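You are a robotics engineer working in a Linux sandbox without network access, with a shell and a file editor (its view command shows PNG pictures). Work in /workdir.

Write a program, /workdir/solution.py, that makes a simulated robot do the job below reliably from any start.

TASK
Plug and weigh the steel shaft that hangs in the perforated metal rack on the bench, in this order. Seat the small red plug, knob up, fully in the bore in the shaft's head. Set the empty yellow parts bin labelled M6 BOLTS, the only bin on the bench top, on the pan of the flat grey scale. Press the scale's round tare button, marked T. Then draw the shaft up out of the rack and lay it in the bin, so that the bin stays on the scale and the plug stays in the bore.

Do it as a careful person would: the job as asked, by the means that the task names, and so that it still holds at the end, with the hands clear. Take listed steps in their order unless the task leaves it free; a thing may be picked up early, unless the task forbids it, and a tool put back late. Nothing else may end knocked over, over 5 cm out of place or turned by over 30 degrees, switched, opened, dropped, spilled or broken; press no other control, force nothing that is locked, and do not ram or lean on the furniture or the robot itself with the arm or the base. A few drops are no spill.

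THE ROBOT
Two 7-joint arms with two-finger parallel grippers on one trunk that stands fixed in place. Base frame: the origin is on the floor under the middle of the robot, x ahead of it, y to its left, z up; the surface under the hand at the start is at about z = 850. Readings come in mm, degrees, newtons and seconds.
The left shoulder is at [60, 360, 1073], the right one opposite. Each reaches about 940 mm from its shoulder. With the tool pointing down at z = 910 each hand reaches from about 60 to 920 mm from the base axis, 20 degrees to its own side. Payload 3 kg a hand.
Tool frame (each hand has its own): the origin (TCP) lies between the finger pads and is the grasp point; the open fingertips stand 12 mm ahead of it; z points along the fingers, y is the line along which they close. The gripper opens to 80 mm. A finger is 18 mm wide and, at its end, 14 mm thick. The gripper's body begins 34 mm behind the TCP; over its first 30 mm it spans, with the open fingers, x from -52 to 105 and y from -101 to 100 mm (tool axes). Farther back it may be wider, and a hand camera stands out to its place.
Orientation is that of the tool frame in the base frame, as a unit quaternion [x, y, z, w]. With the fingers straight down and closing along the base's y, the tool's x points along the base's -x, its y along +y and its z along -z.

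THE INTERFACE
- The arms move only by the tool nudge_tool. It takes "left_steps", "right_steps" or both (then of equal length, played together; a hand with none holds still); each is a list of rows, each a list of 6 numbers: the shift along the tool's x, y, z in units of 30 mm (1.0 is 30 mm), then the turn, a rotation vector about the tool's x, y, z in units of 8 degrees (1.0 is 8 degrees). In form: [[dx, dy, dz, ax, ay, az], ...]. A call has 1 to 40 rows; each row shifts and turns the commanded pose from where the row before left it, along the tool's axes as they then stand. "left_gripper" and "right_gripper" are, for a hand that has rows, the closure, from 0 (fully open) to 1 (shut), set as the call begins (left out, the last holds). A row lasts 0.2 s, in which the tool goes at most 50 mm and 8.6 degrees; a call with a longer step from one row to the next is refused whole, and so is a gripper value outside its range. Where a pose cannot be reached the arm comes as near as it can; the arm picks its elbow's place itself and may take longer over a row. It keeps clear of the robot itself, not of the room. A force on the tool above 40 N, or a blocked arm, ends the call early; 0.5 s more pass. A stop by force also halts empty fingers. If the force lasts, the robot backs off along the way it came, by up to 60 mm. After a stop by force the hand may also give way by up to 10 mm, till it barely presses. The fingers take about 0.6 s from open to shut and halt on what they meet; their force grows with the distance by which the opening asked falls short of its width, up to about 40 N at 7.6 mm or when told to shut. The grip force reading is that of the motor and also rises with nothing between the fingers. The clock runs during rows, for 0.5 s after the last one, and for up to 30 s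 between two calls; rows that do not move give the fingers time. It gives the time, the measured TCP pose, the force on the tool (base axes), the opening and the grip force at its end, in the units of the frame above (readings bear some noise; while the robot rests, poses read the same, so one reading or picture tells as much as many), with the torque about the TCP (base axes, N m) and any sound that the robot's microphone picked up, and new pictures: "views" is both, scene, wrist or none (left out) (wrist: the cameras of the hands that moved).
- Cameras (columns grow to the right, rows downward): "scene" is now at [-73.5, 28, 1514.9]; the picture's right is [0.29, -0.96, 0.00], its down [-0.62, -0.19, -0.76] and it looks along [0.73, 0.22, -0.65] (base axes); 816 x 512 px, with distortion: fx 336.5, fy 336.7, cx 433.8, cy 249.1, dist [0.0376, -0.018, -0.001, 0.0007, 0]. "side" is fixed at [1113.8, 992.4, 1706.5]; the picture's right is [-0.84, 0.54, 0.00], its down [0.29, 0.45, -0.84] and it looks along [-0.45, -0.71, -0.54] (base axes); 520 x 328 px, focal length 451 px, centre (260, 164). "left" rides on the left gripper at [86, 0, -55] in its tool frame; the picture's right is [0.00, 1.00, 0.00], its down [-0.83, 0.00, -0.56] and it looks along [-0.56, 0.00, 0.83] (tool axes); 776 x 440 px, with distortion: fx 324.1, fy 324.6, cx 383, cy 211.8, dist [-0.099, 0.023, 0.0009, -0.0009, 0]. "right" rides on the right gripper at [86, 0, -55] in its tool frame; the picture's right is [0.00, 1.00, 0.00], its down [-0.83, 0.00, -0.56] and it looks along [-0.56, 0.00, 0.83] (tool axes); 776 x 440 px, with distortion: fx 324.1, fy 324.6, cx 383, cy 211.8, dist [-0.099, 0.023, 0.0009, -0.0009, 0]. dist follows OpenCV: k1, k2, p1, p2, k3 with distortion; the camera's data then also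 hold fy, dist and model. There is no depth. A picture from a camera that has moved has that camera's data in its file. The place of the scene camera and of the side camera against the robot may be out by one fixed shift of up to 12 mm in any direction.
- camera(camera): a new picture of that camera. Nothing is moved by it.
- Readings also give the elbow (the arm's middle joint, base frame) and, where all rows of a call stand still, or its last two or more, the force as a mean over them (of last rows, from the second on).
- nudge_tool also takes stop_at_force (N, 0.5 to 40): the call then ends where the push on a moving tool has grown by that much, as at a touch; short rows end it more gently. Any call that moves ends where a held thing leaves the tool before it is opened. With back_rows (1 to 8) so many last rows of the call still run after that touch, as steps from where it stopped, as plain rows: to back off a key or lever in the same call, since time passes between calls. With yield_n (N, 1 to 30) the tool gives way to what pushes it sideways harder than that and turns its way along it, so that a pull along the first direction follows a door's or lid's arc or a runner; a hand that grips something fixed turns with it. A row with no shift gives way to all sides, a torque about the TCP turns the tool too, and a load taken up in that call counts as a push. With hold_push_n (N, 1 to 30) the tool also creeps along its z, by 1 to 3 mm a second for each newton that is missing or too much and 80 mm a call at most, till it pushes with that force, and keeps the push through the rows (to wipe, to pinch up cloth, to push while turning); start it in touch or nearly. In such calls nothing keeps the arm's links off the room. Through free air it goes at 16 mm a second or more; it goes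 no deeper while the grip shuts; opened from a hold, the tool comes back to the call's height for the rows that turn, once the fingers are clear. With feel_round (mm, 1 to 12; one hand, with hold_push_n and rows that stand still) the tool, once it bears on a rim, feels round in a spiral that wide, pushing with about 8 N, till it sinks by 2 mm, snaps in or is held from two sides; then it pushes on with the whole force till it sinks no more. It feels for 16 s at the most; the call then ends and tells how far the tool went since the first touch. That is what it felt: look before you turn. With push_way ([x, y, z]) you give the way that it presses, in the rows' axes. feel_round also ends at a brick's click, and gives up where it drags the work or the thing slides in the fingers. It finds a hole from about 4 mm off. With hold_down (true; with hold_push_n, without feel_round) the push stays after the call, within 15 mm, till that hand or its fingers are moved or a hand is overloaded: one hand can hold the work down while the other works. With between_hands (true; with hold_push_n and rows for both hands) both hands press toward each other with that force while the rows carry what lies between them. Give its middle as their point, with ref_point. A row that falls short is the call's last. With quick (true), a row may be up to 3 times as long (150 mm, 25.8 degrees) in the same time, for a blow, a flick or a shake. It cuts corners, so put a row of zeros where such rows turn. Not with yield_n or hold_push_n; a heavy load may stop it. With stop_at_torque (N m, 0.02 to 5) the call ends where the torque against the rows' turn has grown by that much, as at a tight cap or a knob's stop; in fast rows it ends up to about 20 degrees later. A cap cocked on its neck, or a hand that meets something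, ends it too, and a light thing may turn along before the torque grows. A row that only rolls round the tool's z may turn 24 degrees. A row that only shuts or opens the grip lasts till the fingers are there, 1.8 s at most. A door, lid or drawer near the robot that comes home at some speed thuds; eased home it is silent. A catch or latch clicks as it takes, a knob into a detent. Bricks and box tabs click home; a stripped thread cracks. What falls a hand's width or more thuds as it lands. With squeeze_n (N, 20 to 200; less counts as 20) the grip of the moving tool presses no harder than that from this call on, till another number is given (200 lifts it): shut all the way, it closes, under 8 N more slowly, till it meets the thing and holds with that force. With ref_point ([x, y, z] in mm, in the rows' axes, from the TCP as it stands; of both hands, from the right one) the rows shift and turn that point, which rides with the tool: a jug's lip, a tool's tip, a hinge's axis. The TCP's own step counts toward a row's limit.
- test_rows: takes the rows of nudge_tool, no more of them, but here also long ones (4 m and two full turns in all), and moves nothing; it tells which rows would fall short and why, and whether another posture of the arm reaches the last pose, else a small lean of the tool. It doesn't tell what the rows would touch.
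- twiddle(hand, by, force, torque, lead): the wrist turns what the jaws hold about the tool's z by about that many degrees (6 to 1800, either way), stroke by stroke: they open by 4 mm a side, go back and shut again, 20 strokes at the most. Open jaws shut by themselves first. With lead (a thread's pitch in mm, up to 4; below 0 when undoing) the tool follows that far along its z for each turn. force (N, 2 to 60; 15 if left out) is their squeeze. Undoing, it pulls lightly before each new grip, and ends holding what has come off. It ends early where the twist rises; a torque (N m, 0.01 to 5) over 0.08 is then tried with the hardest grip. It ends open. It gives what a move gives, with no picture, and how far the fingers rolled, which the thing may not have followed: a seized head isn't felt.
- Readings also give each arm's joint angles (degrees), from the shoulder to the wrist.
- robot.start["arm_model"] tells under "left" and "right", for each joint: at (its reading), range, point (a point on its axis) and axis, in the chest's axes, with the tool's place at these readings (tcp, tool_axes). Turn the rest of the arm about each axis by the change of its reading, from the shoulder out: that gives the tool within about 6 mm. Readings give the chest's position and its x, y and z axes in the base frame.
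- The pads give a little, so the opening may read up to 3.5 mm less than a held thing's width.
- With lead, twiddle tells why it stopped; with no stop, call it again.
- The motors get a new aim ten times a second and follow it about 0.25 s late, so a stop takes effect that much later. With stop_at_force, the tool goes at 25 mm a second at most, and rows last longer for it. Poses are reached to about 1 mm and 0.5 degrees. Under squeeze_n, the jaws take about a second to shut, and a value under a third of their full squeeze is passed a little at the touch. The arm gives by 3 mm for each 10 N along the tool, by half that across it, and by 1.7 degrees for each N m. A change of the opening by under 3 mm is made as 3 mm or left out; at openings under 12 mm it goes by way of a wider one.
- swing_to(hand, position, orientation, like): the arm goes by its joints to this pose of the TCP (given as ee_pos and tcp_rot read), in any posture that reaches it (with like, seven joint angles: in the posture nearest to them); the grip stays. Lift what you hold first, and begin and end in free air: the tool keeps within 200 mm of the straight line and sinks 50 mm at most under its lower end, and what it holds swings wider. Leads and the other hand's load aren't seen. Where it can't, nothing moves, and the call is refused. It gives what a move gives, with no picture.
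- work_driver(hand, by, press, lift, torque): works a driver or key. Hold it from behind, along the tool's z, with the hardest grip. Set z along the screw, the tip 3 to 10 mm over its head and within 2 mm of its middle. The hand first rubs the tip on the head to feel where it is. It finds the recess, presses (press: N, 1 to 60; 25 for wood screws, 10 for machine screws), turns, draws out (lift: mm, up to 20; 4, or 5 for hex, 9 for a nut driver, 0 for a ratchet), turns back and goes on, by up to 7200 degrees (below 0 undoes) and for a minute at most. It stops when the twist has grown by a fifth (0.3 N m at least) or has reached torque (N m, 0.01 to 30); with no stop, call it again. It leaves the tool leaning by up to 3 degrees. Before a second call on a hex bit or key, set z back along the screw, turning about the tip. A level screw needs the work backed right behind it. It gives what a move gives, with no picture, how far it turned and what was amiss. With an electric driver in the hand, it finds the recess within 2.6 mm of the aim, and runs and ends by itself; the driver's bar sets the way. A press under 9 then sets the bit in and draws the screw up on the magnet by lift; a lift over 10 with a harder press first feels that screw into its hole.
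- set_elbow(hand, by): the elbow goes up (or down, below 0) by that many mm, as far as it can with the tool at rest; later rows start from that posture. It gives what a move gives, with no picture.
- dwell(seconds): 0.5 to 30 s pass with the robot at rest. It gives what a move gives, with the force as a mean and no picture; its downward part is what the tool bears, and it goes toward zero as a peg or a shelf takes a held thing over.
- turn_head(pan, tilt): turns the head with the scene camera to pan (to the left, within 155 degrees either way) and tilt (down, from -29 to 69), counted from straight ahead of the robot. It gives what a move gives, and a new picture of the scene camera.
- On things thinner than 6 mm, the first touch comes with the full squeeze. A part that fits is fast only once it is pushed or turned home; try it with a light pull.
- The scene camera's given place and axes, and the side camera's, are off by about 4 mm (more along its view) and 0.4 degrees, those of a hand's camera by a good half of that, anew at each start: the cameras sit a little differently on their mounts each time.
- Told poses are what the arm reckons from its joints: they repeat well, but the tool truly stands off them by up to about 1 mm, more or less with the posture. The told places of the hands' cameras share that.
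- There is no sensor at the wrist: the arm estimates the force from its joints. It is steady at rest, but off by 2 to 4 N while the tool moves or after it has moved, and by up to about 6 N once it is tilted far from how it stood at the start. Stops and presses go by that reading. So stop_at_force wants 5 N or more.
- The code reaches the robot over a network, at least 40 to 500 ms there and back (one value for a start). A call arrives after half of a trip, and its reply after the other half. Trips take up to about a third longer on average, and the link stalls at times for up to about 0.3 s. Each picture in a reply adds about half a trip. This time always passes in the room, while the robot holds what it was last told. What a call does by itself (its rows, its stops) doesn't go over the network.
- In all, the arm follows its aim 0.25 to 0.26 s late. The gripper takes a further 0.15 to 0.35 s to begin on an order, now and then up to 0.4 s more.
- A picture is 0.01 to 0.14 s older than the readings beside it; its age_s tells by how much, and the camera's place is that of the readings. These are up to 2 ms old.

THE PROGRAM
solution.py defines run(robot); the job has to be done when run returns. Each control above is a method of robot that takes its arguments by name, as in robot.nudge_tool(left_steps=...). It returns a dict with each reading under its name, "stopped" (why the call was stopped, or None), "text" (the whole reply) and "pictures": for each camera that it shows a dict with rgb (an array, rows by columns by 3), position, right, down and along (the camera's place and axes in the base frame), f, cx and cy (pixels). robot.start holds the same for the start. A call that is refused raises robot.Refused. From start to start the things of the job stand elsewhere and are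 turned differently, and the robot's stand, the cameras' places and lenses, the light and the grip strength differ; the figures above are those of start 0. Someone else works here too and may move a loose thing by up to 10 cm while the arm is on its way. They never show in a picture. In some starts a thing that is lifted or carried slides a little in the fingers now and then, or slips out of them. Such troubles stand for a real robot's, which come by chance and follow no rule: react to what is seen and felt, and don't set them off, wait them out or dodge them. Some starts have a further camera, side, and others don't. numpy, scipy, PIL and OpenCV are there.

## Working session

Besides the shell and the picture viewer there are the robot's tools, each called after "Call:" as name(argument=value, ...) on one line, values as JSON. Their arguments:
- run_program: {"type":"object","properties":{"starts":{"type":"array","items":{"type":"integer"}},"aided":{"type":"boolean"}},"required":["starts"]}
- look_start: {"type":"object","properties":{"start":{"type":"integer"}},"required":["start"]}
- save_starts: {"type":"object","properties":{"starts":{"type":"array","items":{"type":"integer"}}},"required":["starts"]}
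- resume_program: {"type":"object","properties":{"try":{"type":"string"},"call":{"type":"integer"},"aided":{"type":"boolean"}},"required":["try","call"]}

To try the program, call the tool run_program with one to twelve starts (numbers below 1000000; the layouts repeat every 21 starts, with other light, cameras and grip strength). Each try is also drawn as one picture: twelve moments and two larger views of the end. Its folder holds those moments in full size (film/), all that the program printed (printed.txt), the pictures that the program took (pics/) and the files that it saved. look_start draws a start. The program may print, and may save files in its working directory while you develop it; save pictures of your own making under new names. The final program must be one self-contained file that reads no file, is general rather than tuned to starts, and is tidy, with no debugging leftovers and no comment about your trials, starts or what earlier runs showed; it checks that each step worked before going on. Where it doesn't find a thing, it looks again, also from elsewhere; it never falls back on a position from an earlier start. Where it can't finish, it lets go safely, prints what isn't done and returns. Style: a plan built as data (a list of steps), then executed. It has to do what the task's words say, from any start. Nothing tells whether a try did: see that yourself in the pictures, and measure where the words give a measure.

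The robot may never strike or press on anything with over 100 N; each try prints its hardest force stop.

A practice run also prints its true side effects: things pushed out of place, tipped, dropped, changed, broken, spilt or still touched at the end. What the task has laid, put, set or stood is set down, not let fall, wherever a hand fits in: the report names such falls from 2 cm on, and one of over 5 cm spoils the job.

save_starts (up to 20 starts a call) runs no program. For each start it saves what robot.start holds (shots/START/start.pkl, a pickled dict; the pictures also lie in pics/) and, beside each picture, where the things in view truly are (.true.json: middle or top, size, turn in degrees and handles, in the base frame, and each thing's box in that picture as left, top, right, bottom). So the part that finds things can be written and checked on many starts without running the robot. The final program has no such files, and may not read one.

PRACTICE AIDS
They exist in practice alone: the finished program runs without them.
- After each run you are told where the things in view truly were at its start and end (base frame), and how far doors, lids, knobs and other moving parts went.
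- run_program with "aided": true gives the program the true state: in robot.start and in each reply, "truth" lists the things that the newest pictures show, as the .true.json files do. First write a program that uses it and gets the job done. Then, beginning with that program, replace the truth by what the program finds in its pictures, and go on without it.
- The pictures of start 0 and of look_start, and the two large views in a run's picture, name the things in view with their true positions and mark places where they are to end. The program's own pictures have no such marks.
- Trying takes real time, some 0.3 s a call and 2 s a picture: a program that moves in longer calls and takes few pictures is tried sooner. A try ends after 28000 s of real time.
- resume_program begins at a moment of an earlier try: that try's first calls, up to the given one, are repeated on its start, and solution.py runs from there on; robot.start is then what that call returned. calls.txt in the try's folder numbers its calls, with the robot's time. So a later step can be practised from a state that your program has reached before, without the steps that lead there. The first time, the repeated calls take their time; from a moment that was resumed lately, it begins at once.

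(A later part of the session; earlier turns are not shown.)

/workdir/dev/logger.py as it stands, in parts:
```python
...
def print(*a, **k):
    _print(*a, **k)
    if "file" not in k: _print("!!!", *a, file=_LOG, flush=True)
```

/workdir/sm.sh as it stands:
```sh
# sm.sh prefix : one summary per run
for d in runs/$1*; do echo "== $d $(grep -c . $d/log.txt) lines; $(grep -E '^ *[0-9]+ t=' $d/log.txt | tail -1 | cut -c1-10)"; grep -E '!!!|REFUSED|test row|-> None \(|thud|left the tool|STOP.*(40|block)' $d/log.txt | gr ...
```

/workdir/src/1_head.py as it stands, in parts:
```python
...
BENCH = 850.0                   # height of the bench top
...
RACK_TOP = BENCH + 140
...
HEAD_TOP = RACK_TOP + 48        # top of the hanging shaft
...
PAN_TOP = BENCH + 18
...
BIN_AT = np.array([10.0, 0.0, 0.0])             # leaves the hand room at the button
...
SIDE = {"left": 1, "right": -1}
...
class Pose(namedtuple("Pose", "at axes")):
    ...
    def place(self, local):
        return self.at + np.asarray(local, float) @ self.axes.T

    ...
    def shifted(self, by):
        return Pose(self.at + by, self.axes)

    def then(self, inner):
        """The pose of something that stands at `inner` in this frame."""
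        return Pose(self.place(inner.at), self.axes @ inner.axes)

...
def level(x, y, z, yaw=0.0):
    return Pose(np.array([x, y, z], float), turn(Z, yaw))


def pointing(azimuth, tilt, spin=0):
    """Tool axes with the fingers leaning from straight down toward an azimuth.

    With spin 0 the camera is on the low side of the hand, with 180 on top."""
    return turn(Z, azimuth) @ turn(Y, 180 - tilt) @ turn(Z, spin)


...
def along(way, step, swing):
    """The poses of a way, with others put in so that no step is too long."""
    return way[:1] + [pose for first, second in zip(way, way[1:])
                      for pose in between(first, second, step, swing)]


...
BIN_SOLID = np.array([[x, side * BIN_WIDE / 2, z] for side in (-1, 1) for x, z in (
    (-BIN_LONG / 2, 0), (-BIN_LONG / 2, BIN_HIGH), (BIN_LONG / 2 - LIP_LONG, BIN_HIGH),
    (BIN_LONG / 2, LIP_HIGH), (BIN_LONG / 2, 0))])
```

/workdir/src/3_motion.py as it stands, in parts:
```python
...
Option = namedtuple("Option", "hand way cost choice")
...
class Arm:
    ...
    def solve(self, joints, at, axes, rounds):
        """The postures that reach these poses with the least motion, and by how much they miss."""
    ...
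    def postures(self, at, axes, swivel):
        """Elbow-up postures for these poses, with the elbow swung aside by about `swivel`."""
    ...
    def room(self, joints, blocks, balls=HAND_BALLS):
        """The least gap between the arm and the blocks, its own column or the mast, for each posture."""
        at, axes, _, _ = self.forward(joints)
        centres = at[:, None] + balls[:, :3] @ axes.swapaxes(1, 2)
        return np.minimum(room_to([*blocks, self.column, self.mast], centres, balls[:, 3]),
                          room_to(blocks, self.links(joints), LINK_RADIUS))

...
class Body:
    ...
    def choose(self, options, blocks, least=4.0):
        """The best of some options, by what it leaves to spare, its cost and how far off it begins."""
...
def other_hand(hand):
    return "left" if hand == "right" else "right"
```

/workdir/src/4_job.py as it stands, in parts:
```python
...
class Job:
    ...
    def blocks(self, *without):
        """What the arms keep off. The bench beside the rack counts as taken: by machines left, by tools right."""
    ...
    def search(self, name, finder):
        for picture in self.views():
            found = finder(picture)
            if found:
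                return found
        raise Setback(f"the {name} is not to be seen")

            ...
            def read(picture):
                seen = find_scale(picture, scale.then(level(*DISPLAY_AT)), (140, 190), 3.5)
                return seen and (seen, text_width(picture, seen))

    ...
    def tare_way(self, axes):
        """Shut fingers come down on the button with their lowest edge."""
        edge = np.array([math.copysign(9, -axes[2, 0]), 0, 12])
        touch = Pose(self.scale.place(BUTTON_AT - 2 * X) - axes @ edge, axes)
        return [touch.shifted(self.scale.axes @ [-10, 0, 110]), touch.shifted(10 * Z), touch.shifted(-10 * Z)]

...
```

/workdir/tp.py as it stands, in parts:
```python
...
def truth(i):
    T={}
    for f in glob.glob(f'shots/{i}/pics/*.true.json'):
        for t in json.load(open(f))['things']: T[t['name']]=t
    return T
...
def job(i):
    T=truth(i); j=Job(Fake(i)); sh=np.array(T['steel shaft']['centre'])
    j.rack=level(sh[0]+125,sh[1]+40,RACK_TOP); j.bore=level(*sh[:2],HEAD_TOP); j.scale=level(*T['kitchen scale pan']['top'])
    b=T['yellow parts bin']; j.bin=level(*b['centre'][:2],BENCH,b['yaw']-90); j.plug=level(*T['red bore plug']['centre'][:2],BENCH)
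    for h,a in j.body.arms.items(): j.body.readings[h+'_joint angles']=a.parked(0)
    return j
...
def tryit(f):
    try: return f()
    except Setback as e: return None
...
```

View /workdir/runs/031_start36/film.png

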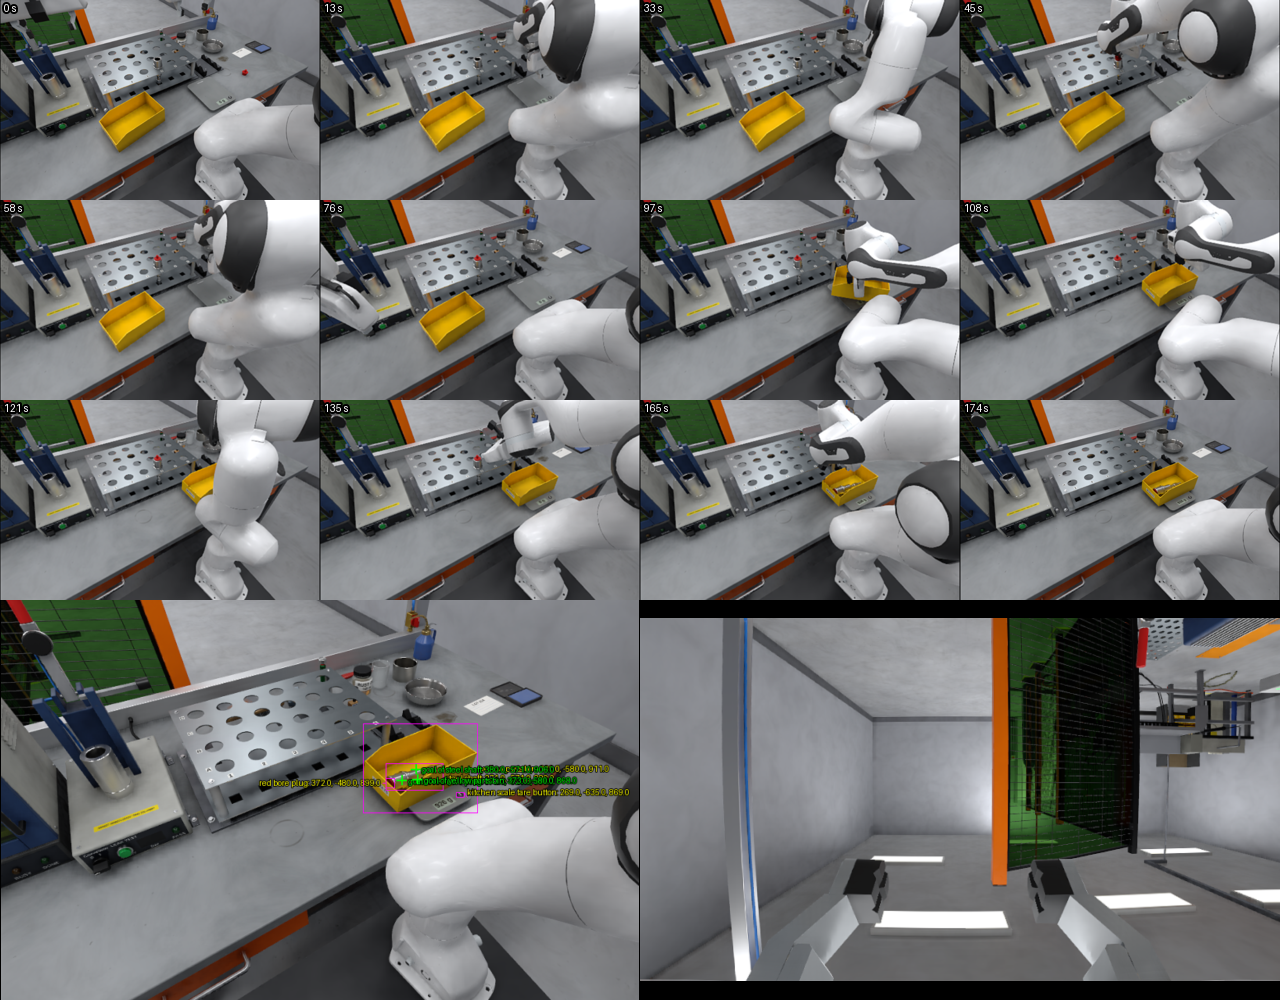

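Call:
run_program(starts=[46,47,48,49,50,51,52,53,54,55,56,58])

```text
start 46: the program ran to its end; ended at 289 s after 139 calls; force stops 0; side effects: none; picture: runs/032_start46/film.png
truly, at the start (base frame, mm): red bore plug middle [766.0, -382.0, 867.0], turned -24.0 degrees; shaft bore at A4 top [900.0, 182.0, 999.0], turned -90.0 degrees; yellow parts bin middle [663.0, 310.0, 893.0], turned 5.0 degrees; kitchen scale pan top [723.0, -30.0, 868.0], turned -90.0 degrees; kitchen scale tare button middle [619.0, -85.0, 869.0], slid to -0.0 (shut 0.0, open 2.0); steel shaft middle [900.0, 182.0, 948.0], turned -16.0 degrees; kitchen scale middle [705.0, -30.0, 859.0], turned -90.0 degrees
truly, at the end (base frame, mm): red bore plug middle [723.0, 63.0, 899.0], turned 132.0 degrees; shaft bore at A4 top [724.0, 22.0, 895.0], turned 0.0 degrees; yellow parts bin middle [734.0, -32.0, 911.0], turned -179.0 degrees; kitchen scale pan top [723.0, -30.0, 868.0], turned -90.0 degrees; kitchen scale tare button middle [619.0, -85.0, 869.0], slid to -0.0 (shut 0.0, open 2.0); steel shaft middle [725.0, -28.0, 889.0], turned 11.0 degrees
truly, parts that move: kitchen scale tare button slides from 0 (shut) to 2 (open) mm: -0 at the start, -0 to 1.7 on the way, -0 at the end; clamp wedge bolt slides from 0 (shut) to 72 (open) mm: 0 at the start, 0 to 0 on the way, 0 at the end; right bench drawer slides from 0 (shut) to 340 (open) mm: 0 at the start, 0 to 0 on the way, 0 at the end; left bench drawer slides from 0 (shut) to 340 (open) mm: 0 at the start, 0 to 0 on the way, 0 at the end; leak tester start button slides from 0 (shut) to 4 (open) mm: -0 at the start, -0 to -0 on the way, -0 at the end; leak tester power switch turns from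 0 (shut) to 90 (open) degrees: 0 at the start, 0 to 0 on the way, 0 at the end
Done.

start 47: the program ran to its end; ended at 208 s after 116 calls; force stops 0; side effects: none; picture: runs/032_start47/film.png
truly, at the start (base frame, mm): red bore plug middle [418.0, -255.0, 867.0], turned -40.0 degrees; shaft bore at A4 top [600.0, 82.0, 999.0], turned -90.0 degrees; yellow parts bin middle [418.0, 252.0, 893.0], turned -150.0 degrees; kitchen scale pan top [423.0, -130.0, 868.0], turned -90.0 degrees; kitchen scale tare button middle [319.0, -185.0, 869.0], slid to -0.0 (shut 0.0, open 2.0); steel shaft middle [600.0, 82.0, 948.0], turned -16.0 degrees; clamp wedge bolt middle [770.0, 440.0, 1138.0], slid to 0.0 (shut 0.0, open 72.0); red sealing clamp middle [841.0, 550.0, 1232.0], turned to 100.0 degrees (shut 0.0, open 100.0)
truly, at the end (base frame, mm): red bore plug middle [429.0, -35.0, 899.0], turned -2.0 degrees; shaft bore at A4 top [429.0, -76.0, 895.0], turned -5.0 degrees; yellow parts bin middle [432.0, -132.0, 911.0], turned 180.0 degrees; kitchen scale pan top [423.0, -130.0, 868.0], turned -90.0 degrees; kitchen scale tare button middle [319.0, -185.0, 869.0], slid to -0.0 (shut 0.0, open 2.0); steel shaft middle [429.0, -127.0, 890.0], turned 3.0 degrees
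truly, parts that move: kitchen scale tare button slides from 0 (shut) to 2 (open) mm: -0 at the start, -0 to 1.6 on the way, -0 at the end; clamp wedge bolt slides from 0 (shut) to 72 (open) mm: 0 at the start, 0 to 0 on the way, 0 at the end; red sealing clamp turns from 0 (shut) to 100 (open) degrees: 100 at the start, 100 to 100 on the way, 100 at the end; right bench drawer slides from 0 (shut) to 340 (open) mm: 0 at the start, 0 to 0 on the way, 0 at the end; leak tester start button slides from 0 (shut) to 4 (open) mm: -0 at the start, -0 to -0 on the way, -0 at the end; left bench drawer slides from 0 (shut) to 340 (open) mm: 0 at the start, 0 to 0 on the way, 0 at the end
Done.

start 48: the program ran to its end; ended at 187 s after 101 calls; force stops 0; side effects: none; picture: runs/032_start48/film.png
truly, at the start (base frame, mm): red bore plug middle [561.0, -355.0, 867.0], turned -44.0 degrees; shaft bore at A4 top [800.0, 182.0, 999.0], turned -90.0 degrees; yellow parts bin middle [575.0, 433.0, 893.0], turned 103.0 degrees; kitchen scale pan top [623.0, -30.0, 868.0], turned -90.0 degrees; kitchen scale tare button middle [519.0, -85.0, 869.0], slid to -0.0 (shut 0.0, open 2.0); steel shaft middle [800.0, 182.0, 948.0], turned -16.0 degrees; clamp wedge bolt middle [970.0, 540.0, 1138.0], slid to 0.0 (shut 0.0, open 72.0)
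truly, at the end (base frame, mm): red bore plug middle [620.0, 67.0, 899.0], turned 7.0 degrees; shaft bore at A4 top [620.0, 27.0, 895.0], turned -2.0 degrees; yellow parts bin middle [633.0, -28.0, 911.0], turned -179.0 degrees; kitchen scale pan top [623.0, -30.0, 868.0], turned -90.0 degrees; kitchen scale tare button middle [519.0, -85.0, 869.0], slid to -0.0 (shut 0.0, open 2.0); steel shaft middle [620.0, -24.0, 889.0], turned 10.0 degrees
truly, parts that move: kitchen scale tare button slides from 0 (shut) to 2 (open) mm: -0 at the start, -0 to 1.6 on the way, -0 at the end; clamp wedge bolt slides from 0 (shut) to 72 (open) mm: 0 at the start, 0 to 0 on the way, 0 at the end; right bench drawer slides from 0 (shut) to 340 (open) mm: 0 at the start, 0 to 0 on the way, 0 at the end; leak tester start button slides from 0 (shut) to 4 (open) mm: -0 at the start, -0 to -0 on the way, -0 at the end; leak tester power switch turns from 0 (shut) to 90 (open) degrees: 0 at the start, 0 to 0 on the way, 0 at the end; left bench drawer slides from 0 (shut) to 340 (open) mm: 0 at the start, 0 to 0 on the way, 0 at the end
Done.

start 49: the program ran to its end; ended at 262 s after 143 calls; force stops 0; side effects: none; picture: runs/032_start49/film.png
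truly, at the start (base frame, mm): red bore plug middle [768.0, -379.0, 867.0], turned 122.0 degrees; shaft bore at A4 top [900.0, 182.0, 999.0], turned -90.0 degrees; yellow parts bin middle [716.0, 215.0, 893.0], turned -19.0 degrees; kitchen scale pan top [723.0, -30.0, 868.0], turned -90.0 degrees; kitchen scale tare button middle [619.0, -85.0, 869.0], slid to -0.0 (shut 0.0, open 2.0); steel shaft middle [900.0, 182.0, 948.0], turned -16.0 degrees
truly, at the end (base frame, mm): red bore plug middle [727.0, 67.0, 899.0], turned -174.0 degrees; shaft bore at A4 top [728.0, 27.0, 895.0], turned -4.0 degrees; yellow parts bin middle [736.0, -28.0, 911.0], turned -180.0 degrees; kitchen scale pan top [723.0, -30.0, 868.0], turned -90.0 degrees; kitchen scale tare button middle [619.0, -85.0, 869.0], slid to -0.0 (shut 0.0, open 2.0); steel shaft middle [728.0, -24.0, 890.0], turned 5.0 degrees
truly, parts that move: kitchen scale tare button slides from 0 (shut) to 2 (open) mm: -0 at the start, -0 to 1.7 on the way, -0 at the end; clamp wedge bolt slides from 0 (shut) to 72 (open) mm: 0 at the start, 0 to 0 on the way, 0 at the end; right bench drawer slides from 0 (shut) to 340 (open) mm: 0 at the start, 0 to 0 on the way, 0 at the end; left bench drawer slides from 0 (shut) to 340 (open) mm: 0 at the start, 0 to 0 on the way, 0 at the end; leak tester start button slides from 0 (shut) to 4 (open) mm: -0 at the start, -0 to -0 on the way, -0 at the end
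Done.

start 50: the program ran to its end; ended at 215 s after 121 calls; force stops 0; side effects: none; picture: runs/032_start50/film.png
truly, at the start (base frame, mm): red bore plug middle [506.0, -214.0, 867.0], turned -104.0 degrees; shaft bore at A4 top [800.0, 282.0, 999.0], turned -90.0 degrees; yellow parts bin middle [609.0, 309.0, 893.0], turned -152.0 degrees; kitchen scale pan top [623.0, 70.0, 868.0], turned -90.0 degrees; kitchen scale tare button middle [519.0, 15.0, 869.0], slid to -0.0 (shut 0.0, open 2.0); steel shaft middle [800.0, 282.0, 948.0], turned -16.0 degrees
truly, at the end (base frame, mm): red bore plug middle [628.0, 161.0, 899.0], turned -31.0 degrees; shaft bore at A4 top [629.0, 120.0, 895.0], turned -11.0 degrees; yellow parts bin middle [638.0, 71.0, 911.0], turned -179.0 degrees; kitchen scale pan top [623.0, 70.0, 868.0], turned -90.0 degrees; kitchen scale tare button middle [519.0, 15.0, 869.0], slid to -0.0 (shut 0.0, open 2.0); steel shaft middle [630.0, 70.0, 890.0], turned 2.0 degrees
truly, parts that move: kitchen scale tare button slides from 0 (shut) to 2 (open) mm: -0 at the start, -0 to 1.6 on the way, -0 at the end; clamp wedge bolt slides from 0 (shut) to 72 (open) mm: 0 at the start, 0 to 0 on the way, 0 at the end; right bench drawer slides from 0 (shut) to 340 (open) mm: 0 at the start, 0 to 0 on the way, 0 at the end
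set the bin on the scale: the bin is not in the hand
Done.

start 51: the program ran to its end; ended at 195 s after 111 calls; force stops 0; side effects: none; picture: runs/032_start51/film.png
truly, at the start (base frame, mm): red bore plug middle [335.0, -274.0, 867.0], turned 65.0 degrees; shaft bore at A4 top [550.0, 232.0, 999.0], turned -90.0 degrees; yellow parts bin middle [357.0, 329.0, 893.0], turned -163.0 degrees; kitchen scale pan top [373.0, 20.0, 868.0], turned -90.0 degrees; kitchen scale tare button middle [269.0, -35.0, 869.0], slid to -0.0 (shut 0.0, open 2.0); steel shaft middle [550.0, 232.0, 948.0], turned -16.0 degrees; clamp wedge bolt middle [720.0, 590.0, 1138.0], slid to 0.0 (shut 0.0, open 72.0); black jar lid middle [870.0, -130.0, 934.0], turned -90.0 degrees; inspection stamp middle [805.0, -55.0, 887.0], turned -90.0 degrees; steel parts dish middle [710.0, -300.0, 871.0], turned -90.0 degrees; rust oil jar middle [870.0, -130.0, 894.0], turned -90.0 degrees; red sealing clamp middle [791.0, 700.0, 1232.0], turned to 100.0 degrees (shut 0.0, open 100.0); plastic beaker middle [880.0, -220.0, 893.0], turned -90.0 degrees; green plug gauge middle [930.0, 0.0, 918.0], turned -90.0 degrees
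truly, at the end (base frame, mm): red bore plug middle [372.0, 114.0, 899.0], turned 179.0 degrees; shaft bore at A4 top [372.0, 74.0, 895.0], turned -1.0 degrees; yellow parts bin middle [382.0, 18.0, 911.0], turned -180.0 degrees; kitchen scale pan top [373.0, 20.0, 868.0], turned -90.0 degrees; kitchen scale tare button middle [269.0, -35.0, 869.0], slid to -0.0 (shut 0.0, open 2.0); steel shaft middle [373.0, 23.0, 889.0], turned 10.0 degrees
truly, parts that move: kitchen scale tare button slides from 0 (shut) to 2 (open) mm: -0 at the start, -0 to 1.7 on the way, -0 at the end; clamp wedge bolt slides from 0 (shut) to 72 (open) mm: 0 at the start, 0 to 0 on the way, 0 at the end; red sealing clamp turns from 0 (shut) to 100 (open) degrees: 100 at the start, 100 to 100 on the way, 100 at the end; right bench drawer slides from 0 (shut) to 340 (open) mm: 0 at the start, 0 to 0 on the way, 0 at the end; left bench drawer slides from 0 (shut) to 340 (open) mm: 0 at the start, 0 to 0 on the way, 0 at the end
Done.

start 52: the program ran to its end; ended at 171 s after 98 calls; force stops 0; side effects: none; picture: runs/032_start52/film.png
truly, at the start (base frame, mm): red bore plug middle [445.0, -156.0, 867.0], turned -141.0 degrees; shaft bore at A4 top [750.0, 232.0, 999.0], turned -90.0 degrees; yellow parts bin middle [572.0, 330.0, 893.0], turned 180.0 degrees; kitchen scale pan top [573.0, 20.0, 868.0], turned -90.0 degrees; kitchen scale tare button middle [469.0, -35.0, 869.0], slid to -0.0 (shut 0.0, open 2.0); steel shaft middle [750.0, 232.0, 948.0], turned -16.0 degrees
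truly, at the end (base frame, mm): red bore plug middle [568.0, 119.0, 899.0], turned -3.0 degrees; shaft bore at A4 top [569.0, 79.0, 895.0], turned 2.0 degrees; yellow parts bin middle [578.0, 25.0, 911.0], turned -178.0 degrees; kitchen scale pan top [573.0, 20.0, 868.0], turned -90.0 degrees; kitchen scale tare button middle [469.0, -35.0, 869.0], slid to -0.0 (shut 0.0, open 2.0); steel shaft middle [570.0, 28.0, 890.0], turned 28.0 degrees
truly, parts that move: kitchen scale tare button slides from 0 (shut) to 2 (open) mm: -0 at the start, -0 to 1.6 on the way, -0 at the end; right bench drawer slides from 0 (shut) to 340 (open) mm: 0 at the start, 0 to 0 on the way, 0 at the end; clamp wedge bolt slides from 0 (shut) to 72 (open) mm: 0 at the start, 0 to 0 on the way, 0 at the end; left bench drawer slides from 0 (shut) to 340 (open) mm: 0 at the start, 0 to 0 on the way, 0 at the end
Done.

start 53: the program ran to its end; ended at 181 s after 102 calls; force stops 0; side effects: none; picture: runs/032_start53/film.png
truly, at the start (base frame, mm): red bore plug middle [641.0, -707.0, 867.0], turned -22.0 degrees; shaft bore at A4 top [750.0, -168.0, 999.0], turned -90.0 degrees; yellow parts bin middle [575.0, 42.0, 893.0], turned -169.0 degrees; kitchen scale pan top [573.0, -380.0, 868.0], turned -90.0 degrees; kitchen scale tare button middle [469.0, -435.0, 869.0], slid to -0.0 (shut 0.0, open 2.0); steel shaft middle [750.0, -168.0, 948.0], turned -16.0 degrees; clamp wedge bolt middle [920.0, 190.0, 1138.0], slid to 0.0 (shut 0.0, open 72.0)
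truly, at the end (base frame, mm): red bore plug middle [578.0, -290.0, 899.0], turned 134.0 degrees; shaft bore at A4 top [577.0, -330.0, 895.0], turned -3.0 degrees; yellow parts bin middle [579.0, -387.0, 911.0], turned 179.0 degrees; kitchen scale pan top [573.0, -380.0, 868.0], turned -90.0 degrees; kitchen scale tare button middle [469.0, -435.0, 869.0], slid to -0.0 (shut 0.0, open 2.0); steel shaft middle [577.0, -381.0, 889.0], turned 9.0 degrees
truly, parts that move: kitchen scale tare button slides from 0 (shut) to 2 (open) mm: -0 at the start, -0 to 1.7 on the way, -0 at the end; clamp wedge bolt slides from 0 (shut) to 72 (open) mm: 0 at the start, 0 to 0 on the way, 0 at the end; right bench drawer slides from 0 (shut) to 340 (open) mm: 0 at the start, 0 to 0 on the way, 0 at the end; leak tester start button slides from 0 (shut) to 4 (open) mm: -0 at the start, -0 to -0 on the way, -0 at the end; left bench drawer slides from 0 (shut) to 340 (open) mm: 0 at the start, 0 to 0 on the way, 0 at the end; leak tester power switch turns from 0 (shut) to 90 (open) degrees: 0 at the start, 0 to 0 on the way, 0 at the end
Done.

start 54: the program ran to its end; ended at 176 s after 100 calls; force stops 0; side effects: none; picture: runs/032_start54/film.png
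truly, at the start (base frame, mm): red bore plug middle [648.0, -243.0, 867.0], turned 110.0 degrees; shaft bore at A4 top [750.0, 332.0, 999.0], turned -90.0 degrees; yellow parts bin middle [538.0, 532.0, 893.0], turned -47.0 degrees; kitchen scale pan top [573.0, 120.0, 868.0], turned -90.0 degrees; kitchen scale tare button middle [469.0, 65.0, 869.0], slid to -0.0 (shut 0.0, open 2.0); steel shaft middle [750.0, 332.0, 948.0], turned -16.0 degrees; kitchen scale middle [555.0, 120.0, 859.0], turned -90.0 degrees
truly, at the end (base frame, mm): red bore plug middle [570.0, 26.0, 899.0], turned 105.0 degrees; shaft bore at A4 top [570.0, 67.0, 895.0], turned -177.0 degrees; yellow parts bin middle [584.0, 122.0, 911.0], turned 0.0 degrees; kitchen scale pan top [573.0, 120.0, 868.0], turned -90.0 degrees; kitchen scale tare button middle [469.0, 65.0, 869.0], slid to -0.0 (shut 0.0, open 2.0); steel shaft middle [571.0, 118.0, 890.0], turned -27.0 degrees
truly, parts that move: kitchen scale tare button slides from 0 (shut) to 2 (open) mm: -0 at the start, -0 to 1.6 on the way, -0 at the end; clamp wedge bolt slides from 0 (shut) to 72 (open) mm: 0 at the start, 0 to 0 on the way, 0 at the end; right bench drawer slides from 0 (shut) to 340 (open) mm: 0 at the start, 0 to 0 on the way, 0 at the end; leak tester start button slides from 0 (shut) to 4 (open) mm: -0 at the start, -0 to -0 on the way, -0 at the end; left bench drawer slides from 0 (shut) to 340 (open) mm: 0 at the start, 0 to 0 on the way, 0 at the end; leak tester power switch turns from 0 (shut) to 90 (open) degrees: 0 at the start, 0 to 0 on the way, 0 at the end
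Done.

start 55: the program ran to its end; ended at 229 s after 113 calls; force stops 0; side effects: none; picture: runs/032_start55/film.png
truly, at the start (base frame, mm): red bore plug middle [581.0, -452.0, 867.0], turned 100.0 degrees; shaft bore at A4 top [750.0, -68.0, 999.0], turned -90.0 degrees; yellow parts bin middle [565.0, -41.0, 893.0], turned 3.0 degrees; kitchen scale pan top [573.0, -280.0, 868.0], turned -90.0 degrees; kitchen scale tare button middle [469.0, -335.0, 869.0], slid to -0.0 (shut 0.0, open 2.0); steel shaft middle [750.0, -68.0, 948.0], turned -16.0 degrees; clamp wedge bolt middle [920.0, 290.0, 1138.0], slid to 0.0 (shut 0.0, open 72.0)
truly, at the end (base frame, mm): red bore plug middle [588.0, -373.0, 899.0], turned 29.0 degrees; shaft bore at A4 top [586.0, -332.0, 895.0], turned -180.0 degrees; yellow parts bin middle [585.0, -277.0, 911.0], turned 1.0 degrees; kitchen scale pan top [573.0, -280.0, 868.0], turned -90.0 degrees; kitchen scale tare button middle [469.0, -335.0, 869.0], slid to -0.0 (shut 0.0, open 2.0); steel shaft middle [584.0, -281.0, 889.0], turned -168.0 degrees
truly, parts that move: kitchen scale tare button slides from 0 (shut) to 2 (open) mm: -0 at the start, -0 to 1.6 on the way, -0 at the end; clamp wedge bolt slides from 0 (shut) to 72 (open) mm: 0 at the start, 0 to 0 on the way, 0 at the end; right bench drawer slides from 0 (shut) to 340 (open) mm: 0 at the start, 0 to 0 on the way, 0 at the end
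Done.

start 56: the program ran to its end; ended at 193 s after 103 calls; force stops 0; side effects: none; picture: runs/032_start56/film.png
truly, at the start (base frame, mm): red bore plug middle [575.0, -367.0, 867.0], turned 157.0 degrees; shaft bore at A4 top [750.0, 82.0, 999.0], turned -90.0 degrees; yellow parts bin middle [523.0, 196.0, 893.0], turned 55.0 degrees; kitchen scale pan top [573.0, -130.0, 868.0], turned -90.0 degrees; kitchen scale tare button middle [469.0, -185.0, 869.0], slid to -0.0 (shut 0.0, open 2.0); steel shaft middle [750.0, 82.0, 948.0], turned -16.0 degrees; kitchen scale middle [555.0, -130.0, 859.0], turned -90.0 degrees
truly, at the end (base frame, mm): red bore plug middle [583.0, -221.0, 899.0], turned 175.0 degrees; shaft bore at A4 top [581.0, -181.0, 895.0], turned 180.0 degrees; yellow parts bin middle [579.0, -120.0, 911.0], turned 3.0 degrees; kitchen scale pan top [573.0, -130.0, 868.0], turned -90.0 degrees; kitchen scale tare button middle [469.0, -185.0, 869.0], slid to -0.0 (shut 0.0, open 2.0); steel shaft middle [580.0, -130.0, 889.0], turned -169.0 degrees
truly, parts that move: kitchen scale tare button slides from 0 (shut) to 2 (open) mm: -0 at the start, -0 to 1.7 on the way, -0 at the end; clamp wedge bolt slides from 0 (shut) to 72 (open) mm: 0 at the start, 0 to 0 on the way, 0 at the end; right bench drawer slides from 0 (shut) to 340 (open) mm: 0 at the start, 0 to 0 on the way, 0 at the end; left bench drawer slides from 0 (shut) to 340 (open) mm: 0 at the start, 0 to 0 on the way, 0 at the end
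Done.

start 58: the program ran to its end; ended at 173 s after 96 calls; force stops 0; side effects: none; picture: runs/032_start58/film.png
truly, at the start (base frame, mm): red bore plug middle [523.0, -723.0, 867.0], turned -149.0 degrees; shaft bore at A4 top [750.0, -168.0, 999.0], turned -90.0 degrees; yellow parts bin middle [533.0, -90.0, 893.0], turned 46.0 degrees; kitchen scale pan top [573.0, -380.0, 868.0], turned -90.0 degrees; kitchen scale tare button middle [469.0, -435.0, 869.0], slid to -0.0 (shut 0.0, open 2.0); steel shaft middle [750.0, -168.0, 948.0], turned -16.0 degrees; kitchen scale middle [555.0, -380.0, 859.0], turned -90.0 degrees
truly, at the end (base frame, mm): red bore plug middle [567.0, -473.0, 899.0], turned -175.0 degrees; shaft bore at A4 top [569.0, -433.0, 895.0], turned 179.0 degrees; yellow parts bin middle [583.0, -377.0, 911.0], turned 0.0 degrees; kitchen scale pan top [573.0, -380.0, 868.0], turned -90.0 degrees; kitchen scale tare button middle [469.0, -435.0, 869.0], slid to -0.0 (shut 0.0, open 2.0); steel shaft middle [570.0, -382.0, 890.0], turned -155.0 degrees
truly, parts that move: kitchen scale tare button slides from 0 (shut) to 2 (open) mm: -0 at the start, -0 to 1.8 on the way, -0 at the end; clamp wedge bolt slides from 0 (shut) to 72 (open) mm: 0 at the start, 0 to 0 on the way, 0 at the end; right bench drawer slides from 0 (shut) to 340 (open) mm: 0 at the start, 0 to 0 on the way, 0 at the end
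Done.
```

```bash
cd /workdir && sh sm.sh 032; cat > /tmp/rel.py <<'EOF'
import sys; sys.path.insert(0,'/workdir')
from tp import *
for i in range(21):
    T=truth(i); sh=np.array(T['steel shaft']['centre']); b=T['yellow parts bin']; p=T['red bore plug']
    print(i,sh[:2],'bin',np.array(b['centre'][:2])-sh[:2],round(b['yaw']),'plug',np.array(p['centre'][:2])-sh[:2],'pan',np.array(T['kitchen scale pan']['top'][:2])-sh[:2])
EOF
python3 /tmp/rel.py
```

```text
== runs/032_start46 198 lines; 139 t=288 
== runs/032_start47 157 lines; 116 t=208 
== runs/032_start48 141 lines; 101 t=187 
== runs/032_start49 202 lines; 143 t=261 
 find_scale -> None (1.1s)
== runs/032_start50 172 lines; 121 t=215 
 56 t=100 place_bin>carry>move l [527.9 246.5 954.8] g0.0 STOP stopped in row 4 (left hand): the held thing left the tool; the commanded pose is now the measured one
!!! set the bin on the scale: the bin is not in the hand
== runs/032_start51 152 lines; 111 t=195 
== runs/032_start52 138 lines;  98 t=171 
== runs/032_start53 143 lines; 102 t=181 
== runs/032_start54 140 lines; 100 t=176 
== runs/032_start55 154 lines; 113 t=229 
== runs/032_start56 143 lines; 103 t=193 
== runs/032_start58 136 lines;  96 t=173 
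0 [800. 182.] bin [-197.  147.] 172 plug [-163. -463.] pan [-177. -212.]
1 [ 550. -368.] bin [-200.  244.] -71 plug [ -91. -494.] pan [-177. -212.]
2 [650. 232.] bin [-195.   42.] -3 plug [-155. -463.] pan [-177. -212.]
3 [700. 282.] bin [-178.  110.] 25 plug [-191. -605.] pan [-177. -212.]
4 [900. 182.] bin [-237.  128.] 5 plug [-134. -564.] pan [-177. -212.]
5 [600.  82.] bin [-182.  170.] -150 plug [-182. -337.] pan [-177. -212.]
6 [800. 182.] bin [-225.  251.] 103 plug [-239. -537.] pan [-177. -212.]
7 [900. 182.] bin [-184.   33.] -19 plug [-132. -561.] pan [-177. -212.]
8 [800. 282.] bin [-191.   27.] -152 plug [-294. -496.] pan [-177. -212.]
9 [550. 232.] bin [-193.   97.] -163 plug [-215. -506.] pan [-177. -212.]
10 [750. 232.] bin [-178.   98.] 180 plug [-305. -388.] pan [-177. -212.]
11 [ 750. -168.] bin [-175.  210.] -169 plug [-109. -539.] pan [-177. -212.]
12 [750. 332.] bin [-212.  200.] -47 plug [-102. -575.] pan [-177. -212.]
13 [750. -68.] bin [-185.   27.] 3 plug [-169. -384.] pan [-177. -212.]
14 [750.  82.] bin [-227.  114.] 55 plug [-175. -449.] pan [-177. -212.]
15 [ 550. -368.] bin [-169.  223.] -170 plug [-172. -502.] pan [-177. -212.]
16 [ 750. -168.] bin [-217.   78.] 46 plug [-227. -555.] pan [-177. -212.]
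17 [550.  32.] bin [-201.  180.] -170 plug [-177. -427.] pan [-177. -212.]
18 [600. 282.] bin [-191.   62.] 21 plug [-232. -541.] pan [-177. -212.]
19 [600.  82.] bin [-185.  262.] -23 plug [-229. -529.] pan [-177. -212.]
20 [800.  82.] bin [-195.  166.] 79 plug [-235. -373.] pan [-177. -212.]
```

```bash
cd /workdir && cat > mc.py <<'EOF'
import sys; sys.path.insert(0,'/workdir')
from tp import *
seed=int(sys.argv[1]); rng=np.random.default_rng(seed)
stands=[np.array(truth(i)['steel shaft']['centre'][:2]) for i in range(21)]
j=job(0)
def sample():
    sh=stands[rng.integers(21)]+[rng.choice([-50,0,0,50]),rng.choice([-50,0,0,50])]
    sh[0]=np.clip(sh[0],550,900)
    while True:
        b=level(*(sh+[rng.uniform(-240,-165),rng.uniform(20,270)]),BENCH,rng.uniform(-180,180))
        c=b.place(BIN_SOLID)[:,:2]-sh
        if c[:,0].max()<-65 and c[:,0].min()>-350 and c[:,1].min()>-120: break
    p=sh+[rng.uniform(-305,-90),rng.uniform(-610,-335)]
    return sh,b,p
for n in range(int(sys.argv[2])):
    sh,b,p=sample()
    j.rack=level(sh[0]+125,sh[1]+40,RACK_TOP); j.bore=level(*sh[:2],HEAD_TOP); j.scale=level(sh[0]-177,sh[1]-212,PAN_TOP)
    j.bin=b; j.plug=level(*p,BENCH); out=[]
    r=tryit(j.plug_route); out.append('P:'+(f'{r.hand[0]}{r.score:.0f}{r.choice.goal}' if r else 'NONE'))
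    if r and r.choice.goal=='pan':
        j.plug=j.scale; r=tryit(j.plug_route); out.append(f'{r.hand[0]}{r.score:.0f}{r.choice.goal}' if r and r.choice.goal=='bore' else 'NONE')
    for k in range(4):
        r=tryit(j.bin_route); out.append('B:'+(f'{r.hand[0]}{r.score:.0f}' if r else 'NONE'))
        if r is None: break
        j.bin=r.choice.goal
        if j.bin.at[2]>860: break
    else: out.append('NONE(loop)')
    if j.bin.at[2]>860:
        aims = [(pointing(j.scale.yaw + aside, tilt, spin), abs(aside) / 5 + abs(tilt - 30) / 10) for aside, tilt, spin in itertools.product((0, 8, -8), (22, 28, 35, 45), (0, 180))]
        r=j.body.choose([Option(hand, j.tare_way(axes), cost, None) for hand in SIDE for axes, cost in aims], j.blocks("scale"))
        out.append('T:'+(f'{r.hand[0]}{r.score:.0f}' if r else 'NONE'))
    print(sh,'bin',(b.at[:2]-sh).round(),round(b.yaw),'plug',(p-sh).round(),*out,flush=True)
EOF
export OMP_NUM_THREADS=1 OPENBLAS_NUM_THREADS=1; (timeout 550 python3 mc.py 1 110 > /tmp/mc1.txt 2>&1 &) ; timeout 550 python3 mc.py 2 110 > /tmp/mc2.txt 2>&1; sleep 5; cat /tmp/mc[12].txt | wc -l; grep -h NONE /tmp/mc[12].txt; grep -hc "B:.*B:" /tmp/mc[12].txt
```

```text
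220
[550. 282.] bin [-229.  257.] -68 plug [-214. -382.] P:l18bore B:NONE
[ 550. -318.] bin [-193.  265.] 84 plug [-126. -364.] P:r6bore B:r3 T:NONE
[900. 132.] bin [-215.  136.] -7 plug [-235. -394.] P:l13bore B:l15 B:l15 B:l15 B:l15 NONE(loop)
[550. 232.] bin [-230.  253.] 104 plug [-262. -606.] P:l18bore B:NONE
[550. 232.] bin [-219.  263.] -56 plug [-161. -408.] P:l19bore B:NONE
[ 550. -318.] bin [-210.  150.] -10 plug [-233. -367.] P:r4bore B:r10 T:NONE
[900. 132.] bin [-187.  208.] -104 plug [-281. -358.] P:l17bore B:l18 B:l15 B:l15 B:l15 NONE(loop)
[900. 132.] bin [-208.  252.] 158 plug [-236. -567.] P:r19pan l17bore B:l16 B:l15 B:l15 B:l15 NONE(loop)
[900. 132.] bin [-219.  139.] 117 plug [-202. -339.] P:l13bore B:l19 B:l15 B:l15 B:l15 NONE(loop)
[900. 132.] bin [-186.  162.] 86 plug [-147. -597.] P:r19pan l17bore B:l18 B:l15 B:l15 B:l15 NONE(loop)
[ 550. -318.] bin [-229.   85.] 97 plug [-166. -455.] P:r6bore B:l18 B:r8 T:NONE
7
16
```

```bash
cd /workdir && cat > why.py <<'EOF'
import sys; sys.path.insert(0,'/workdir')
from tp import *
j=job(0)
def setup(sh,b=None,yaw=90):
    sh=np.array(sh,float)
    j.rack=level(sh[0]+125,sh[1]+40,RACK_TOP); j.bore=level(*sh[:2],HEAD_TOP); j.scale=level(sh[0]-177,sh[1]-212,PAN_TOP)
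    j.bin=level(*(sh+b),BENCH,yaw) if b is not None else j.scale.then(level(*BIN_AT,yaw))
def why(o,blocks,swivel=0):
    arm=j.body.arms[o.hand]; way=along(o.way,70,14); blocks=blocks+j.body.arms[other_hand(o.hand)].parked_blocks
    q,miss=arm.postures(way[0].at[None],way[0].axes[None],swivel); res=[]
    for k,p in enumerate(way):
        a,miss=arm.solve(q,p.at[None],p.axes[None],4); lim=np.minimum(a-arm.low,arm.high-a)[0]
        rooms=[arm.room(a,[b])[0] for b in blocks]; own=arm.room(a,[])[0]
        res+= [(lim.min(),f'j{lim.argmin()+1}',k),(45-abs(a-q).max(),'jerk',k),(own,'own',k),(min(rooms)+.01,f'blk{np.argmin(rooms)}',k),(99 if miss[0]<2 else -miss[0],'miss',k)]
        q=a
    m=min(res); return round(m[0],1),m[1],f'{m[2]}/{len(way)}'
EOF
cat > /tmp/w.py <<'EOF'
exec(open('/workdir/why.py').read())
for sh in ([550,-318],[550,-368],[550,-268],[550,-218],[550,-168],[550,-118],[600,-168],[550,-68]):
  setup(sh); out=[]
  for hand,aside,tilt,spin,sw in itertools.product(SIDE,(0,8,-8,20,-20,40,-40),(14,22,28,35,45),(0,180),(0,35,-35,70,-70)):
    o=Option(hand,j.tare_way(pointing(aside,tilt,spin)),0,None); out.append((why(o,j.blocks('scale'),sw),hand,aside,tilt,spin,sw))
  print(sh); [print('  ',o) for o in sorted(out,reverse=True)[:5]]
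EOF
python3 /tmp/w.py
```

```text
[550, -318]
   ((np.float64(4.2), 'j4', '1/4'), 'right', 20, 45, 180, 70)
   ((np.float64(4.2), 'j4', '1/4'), 'right', 20, 45, 0, 70)
   ((np.float64(3.9), 'j4', '1/4'), 'right', 20, 35, 0, 70)
   ((np.float64(3.4), 'j4', '1/4'), 'right', 20, 45, 0, 35)
   ((np.float64(3.3), 'j4', '1/4'), 'right', 20, 45, 180, 35)
[550, -368]
   ((np.float64(12.5), 'j4', '1/4'), 'right', 20, 45, 180, 70)
   ((np.float64(12.5), 'j4', '1/4'), 'right', 20, 45, 0, 70)
   ((np.float64(11.7), 'j4', '1/4'), 'right', 20, 45, 180, 35)
   ((np.float64(11.7), 'j4', '1/4'), 'right', 20, 45, 0, 35)
   ((np.float64(10.4), 'j4', '1/4'), 'right', 20, 45, 180, 0)
[550, -268]
   ((np.float64(-3.9), 'blk10', '3/4'), 'right', 40, 45, 180, 70)
   ((np.float64(-3.9), 'blk10', '2/4'), 'right', 40, 45, 180, 35)
   ((np.float64(-3.9), 'blk10', '2/4'), 'right', 40, 45, 180, 0)
   ((np.float64(-5.4), 'blk0', '3/4'), 'right', 40, 45, 0, 70)
   ((np.float64(-5.4), 'blk0', '3/4'), 'right', 40, 45, 0, 35)
[550, -218]
   ((np.float64(-34.9), 'miss', '2/4'), 'right', 40, 45, 0, 70)
   ((np.float64(-35.1), 'miss', '2/4'), 'right', 40, 45, 180, 70)
   ((np.float64(-46.5), 'miss', '2/4'), 'right', 40, 45, 0, 35)
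   ((np.float64(-46.7), 'miss', '2/4'), 'right', 40, 45, 180, 35)
   ((np.float64(-56.8), 'miss', '2/4'), 'right', 40, 35, 0, 70)
[550, -168]
   ((np.float64(-33.7), 'blk10', '3/4'), 'left', -40, 28, 180, 70)
   ((np.float64(-33.7), 'blk10', '3/4'), 'left', -40, 28, 0, 70)
   ((np.float64(-36.7), 'blk10', '3/4'), 'left', -40, 22, 180, 70)
   ((np.float64(-36.7), 'blk10', '3/4'), 'left', -40, 22, 0, 70)
   ((np.float64(-38.5), 'blk11', '1/4'), 'left', -40, 28, 0, 35)
[550, -118]
   ((np.float64(-17.9), 'blk11', '1/4'), 'left', -20, 22, 0, 70)
   ((np.float64(-18.0), 'blk11', '1/4'), 'left', -20, 22, 180, 70)
   ((np.float64(-18.6), 'blk10', '3/4'), 'left', -20, 14, 0, 70)
   ((np.float64(-21.8), 'blk10', '3/4'), 'left', -20, 14, 180, 70)
   ((np.float64(-23.4), 'blk11', '2/4'), 'left', -8, 14, 180, 70)
[600, -168]
   ((np.float64(-20.1), 'blk10', '3/4'), 'left', -40, 45, 180, 70)
   ((np.float64(-20.1), 'blk10', '3/4'), 'left', -40, 45, 180, 35)
   ((np.float64(-20.1), 'blk10', '3/4'), 'left', -40, 45, 180, 0)
   ((np.float64(-20.1), 'blk10', '3/4'), 'left', -40, 45, 0, 70)
   ((np.float64(-20.1), 'blk10', '3/4'), 'left', -40, 45, 0, 35)
[550, -68]
   ((np.float64(-9.1), 'blk11', '0/4'), 'left', -8, 14, 0, 70)
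   ((np.float64(-9.1), 'blk11', '0/4'), 'left', -8, 14, 0, 35)
   ((np.float64(-11.1), 'blk11', '2/4'), 'left', 20, 14, 0, 35)
   ((np.float64(-11.1), 'blk11', '0/4'), 'left', 20, 14, 0, 70)
   ((np.float64(-11.3), 'blk10', '3/4'), 'left', -20, 22, 0, 70)
```

```bash
cd /workdir && cat > mc2.py <<'EOF'
import sys; sys.path.insert(0,'/workdir')
from tp import *
part=int(sys.argv[1]); rng=np.random.default_rng(part); N=int(sys.argv[2])
def shift():
    a=rng.uniform(0,2*np.pi); return np.array([np.cos(a),np.sin(a),0])*rng.uniform(40,100)
for i in range(part,21,2):
  j=job(i); sh=j.bore.at[:2]; b0,p0=j.bin,j.plug
  for n in range(N):
    for _ in range(200):
        b=b0.shifted(shift()); b=level(*b.at,b.yaw+rng.uniform(-15,15)); c=b.place(BIN_SOLID)[:,:2]-sh
        if c[:,0].max()<-62 and c[:,0].min()>-350 and c[:,1].min()>-125: break
    while True:
        p=p0.shifted(shift()); d=p.at[:2]-sh
        if -320<d[0]<-80 and d[1]<-320: break
    j.bin=b; j.plug=p; out=[]
    r=tryit(j.plug_route); out.append('P:'+(f'{r.hand[0]}{r.score:.0f}{r.choice.goal}' if r else 'NONE'))
    if r and r.choice.goal=='pan':
        j.plug=j.scale; r=tryit(j.plug_route); out.append(f'{r.hand[0]}{r.score:.0f}{r.choice.goal}' if r and r.choice.goal=='bore' else 'NONE')
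    for k in range(4):
        r=tryit(j.bin_route); out.append('B:'+(f'{r.hand[0]}{r.score:.0f}' if r else 'NONE'))
        if r is None: break
        j.bin=r.choice.goal
        if j.bin.at[2]>860: break
    else: out.append('NONE(loop)')
    print(i,sh,'bin',(b.at[:2]-sh).round(),round(b.yaw),'plug',(p.at[:2]-sh).round(),*out,flush=True)
EOF
export OMP_NUM_THREADS=1 OPENBLAS_NUM_THREADS=1; (timeout 560 python3 mc2.py 0 12 > /tmp/mc1.txt 2>&1 &) ; timeout 560 python3 mc2.py 1 12 > /tmp/mc2.txt 2>&1; sleep 15; cat /tmp/mc[12].txt | wc -l; grep -h NONE /tmp/mc[12].txt; grep -hc "B:.*B:" /tmp/mc[12].txt; grep -l "not where it was" runs/*/log.txt
```

```text
241
9 [550. 232.] bin [-230.  115.] 100 plug [-246. -478.] P:l19bore B:NONE
9 [550. 232.] bin [-237.  119.] 95 plug [-248. -465.] P:l19bore B:NONE
11
13
runs/015_start6/log.txt
runs/015_start7/log.txt
runs/022_start1/log.txt
```

```bash
cd /workdir && cat > /tmp/mv.py <<'EOF'
import glob,re,json,sys
sys.path.insert(0,'/workdir')
from tp import *
TT={i:truth(i) for i in range(21)}
for d in sorted(glob.glob('runs/0[23]*_start*')):
    try: L=open(d+'/log.txt').read().split('\n')
    except: continue
    if int(d[5:8])<26: continue
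    T=TT[int(d.split('start')[1])%21]; out=[]
    for name,key,stop in (('yellow parts bin','find_bin','place_bin>grasp'),('red bore plug','find_loose_plug','take_plug>grasp')):
        P=[]
        for l in L:
            if stop in l or (name[0]=='y' and 'place_bin>carry' in l) or (name[0]=='r' and 'seat_plug>carry' in l): break
            m=re.search(key+r' -> \[\s*(\S+)\s+(\S+)',l)
            if m: P.append(np.array([float(m[1]),float(m[2])])-T[name]['centre'][:2])
        if P and np.linalg.norm(P[-1])>14: out.append((name,[p.round() for p in P]))
    if out: print(d,out)
EOF
python3 /tmp/mv.py
```

```text
(no output)
```

```bash
cd /workdir && for r in 015_start6 015_start7 022_start1; do echo == $r; grep -E "find_loose|find_bin|refit|TRUE (plug|bin)|!!!" runs/$r/log.txt | head -16 | cut -c1-150; done; cat /tmp/mv.py | sed 's/<26/<1/' > /tmp/mv2.py; python3 /tmp/mv2.py
```

```text
== 015_start6
          TRUE plug [561.0, -355.0, 867.0] -44.0 0
          TRUE bin [575.0, 433.0, 893.0] 103.0 0
      find_bin -> [589.7 442.4 850.1] yaw 13.5 (0.1s)
      find_loose_plug -> [ 563.5 -353.8  850. ] yaw 0.0 (0.7s)
      find_loose_plug -> [ 577.2 -359.9  875.2] yaw 157.9 lean 126.5 (0.8s)
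!!! seat the plug in the shaft's bore: the plug is not where it was
      find_loose_plug -> [ 563.9 -355.   850. ] yaw 0.0 (0.4s)
      find_loose_plug -> [ 571.9 -367.6  875.2] yaw 122.2 lean 126.5 (0.8s)
!!! seat the plug in the shaft's bore: the plug is not where it was
      find_loose_plug -> [ 564.2 -355.3  850. ] yaw 0.0 (0.5s)
      find_loose_plug -> None (0.5s)
!!! seat the plug in the shaft's bore: the plug is not where it was
      find_loose_plug -> [ 562.5 -352.7  850. ] yaw -0.0 (0.6s)
      find_loose_plug -> None (0.5s)
!!! seat the plug in the shaft's bore: the plug is not where it was
      find_loose_plug -> [ 562.4 -352.7  850. ] yaw -0.0 (0.5s)
== 015_start7
          TRUE plug [768.0, -379.0, 867.0] 122.0 0
          TRUE bin [716.0, 215.0, 893.0] -19.0 0
      find_bin -> [714.5 221.1 849.9] yaw -108.6 (0.1s)
      find_loose_plug -> [ 768.2 -377.8  850. ] yaw 0.0 (0.5s)
      find_loose_plug -> [ 765.1 -377.9  849.9] yaw -0.1 (0.5s)
      find_loose_plug -> None (0.7s)
!!! seat the plug in the shaft's bore: the plug is not where it was
      find_loose_plug -> [ 768.4 -378.1  850. ] yaw -0.0 (0.7s)
      find_loose_plug -> None (0.5s)
!!! seat the plug in the shaft's bore: the plug is not where it was
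      find_loose_plug -> [ 768.  -378.5  850. ] yaw 0.0 (0.5s)
      find_loose_plug -> [ 764.8 -379.1  849.9] yaw 0.1 (0.5s)
      find_loose_plug -> None (0.6s)
!!! seat the plug in the shaft's bore: the plug is not where it was
      find_loose_plug -> [ 768.6 -378.8  850. ] yaw -0.0 (0.5s)
      find_loose_plug -> None (0.7s)
== 022_start1
      find_bin -> [ 347.2 -126.7  850. ] yaw -161.4 (0.1s)
      find_loose_plug -> [ 459.5 -863.9  850. ] yaw 0.0 (0.1s)
      find_loose_plug -> [ 459.4 -862.7  850. ] yaw 0.0 (0.1s)
      find_bin -> [ 348.5 -124.9  850. ] yaw -161.7 (0.1s)
      refit_bin -> [ 346.9 -126.   850. ] yaw -161.6 (0.0s)
!!! set the bin on the scale: the bin is not in the hand
      find_bin -> [ 343.5 -125.1  850. ] yaw -163.7 (0.1s)
      refit_bin -> [ 360.6 -119.9  850. ] yaw -163.5 (0.0s)
!!! set the bin on the scale: the bin is not where it was
      find_bin -> [ 343.4 -124.9  850. ] yaw -163.7 (0.1s)
      refit_bin -> [ 341.8 -125.9  850. ] yaw -163.5 (0.0s)
!!! set the bin on the scale: the bin is not in the hand
      find_bin -> [ 342.9 -126.6  850. ] yaw -164.2 (0.1s)
      refit_bin -> [ 369.2 -118.9  850. ] yaw -163.8 (0.0s)
!!! set the bin on the scale: the bin is not where it was
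      find_bin -> [ 342.9 -126.6  850. ] yaw -164.2 (0.1s)
runs/020_start6 [('yellow parts bin', [array([15.,  9.])])]
```

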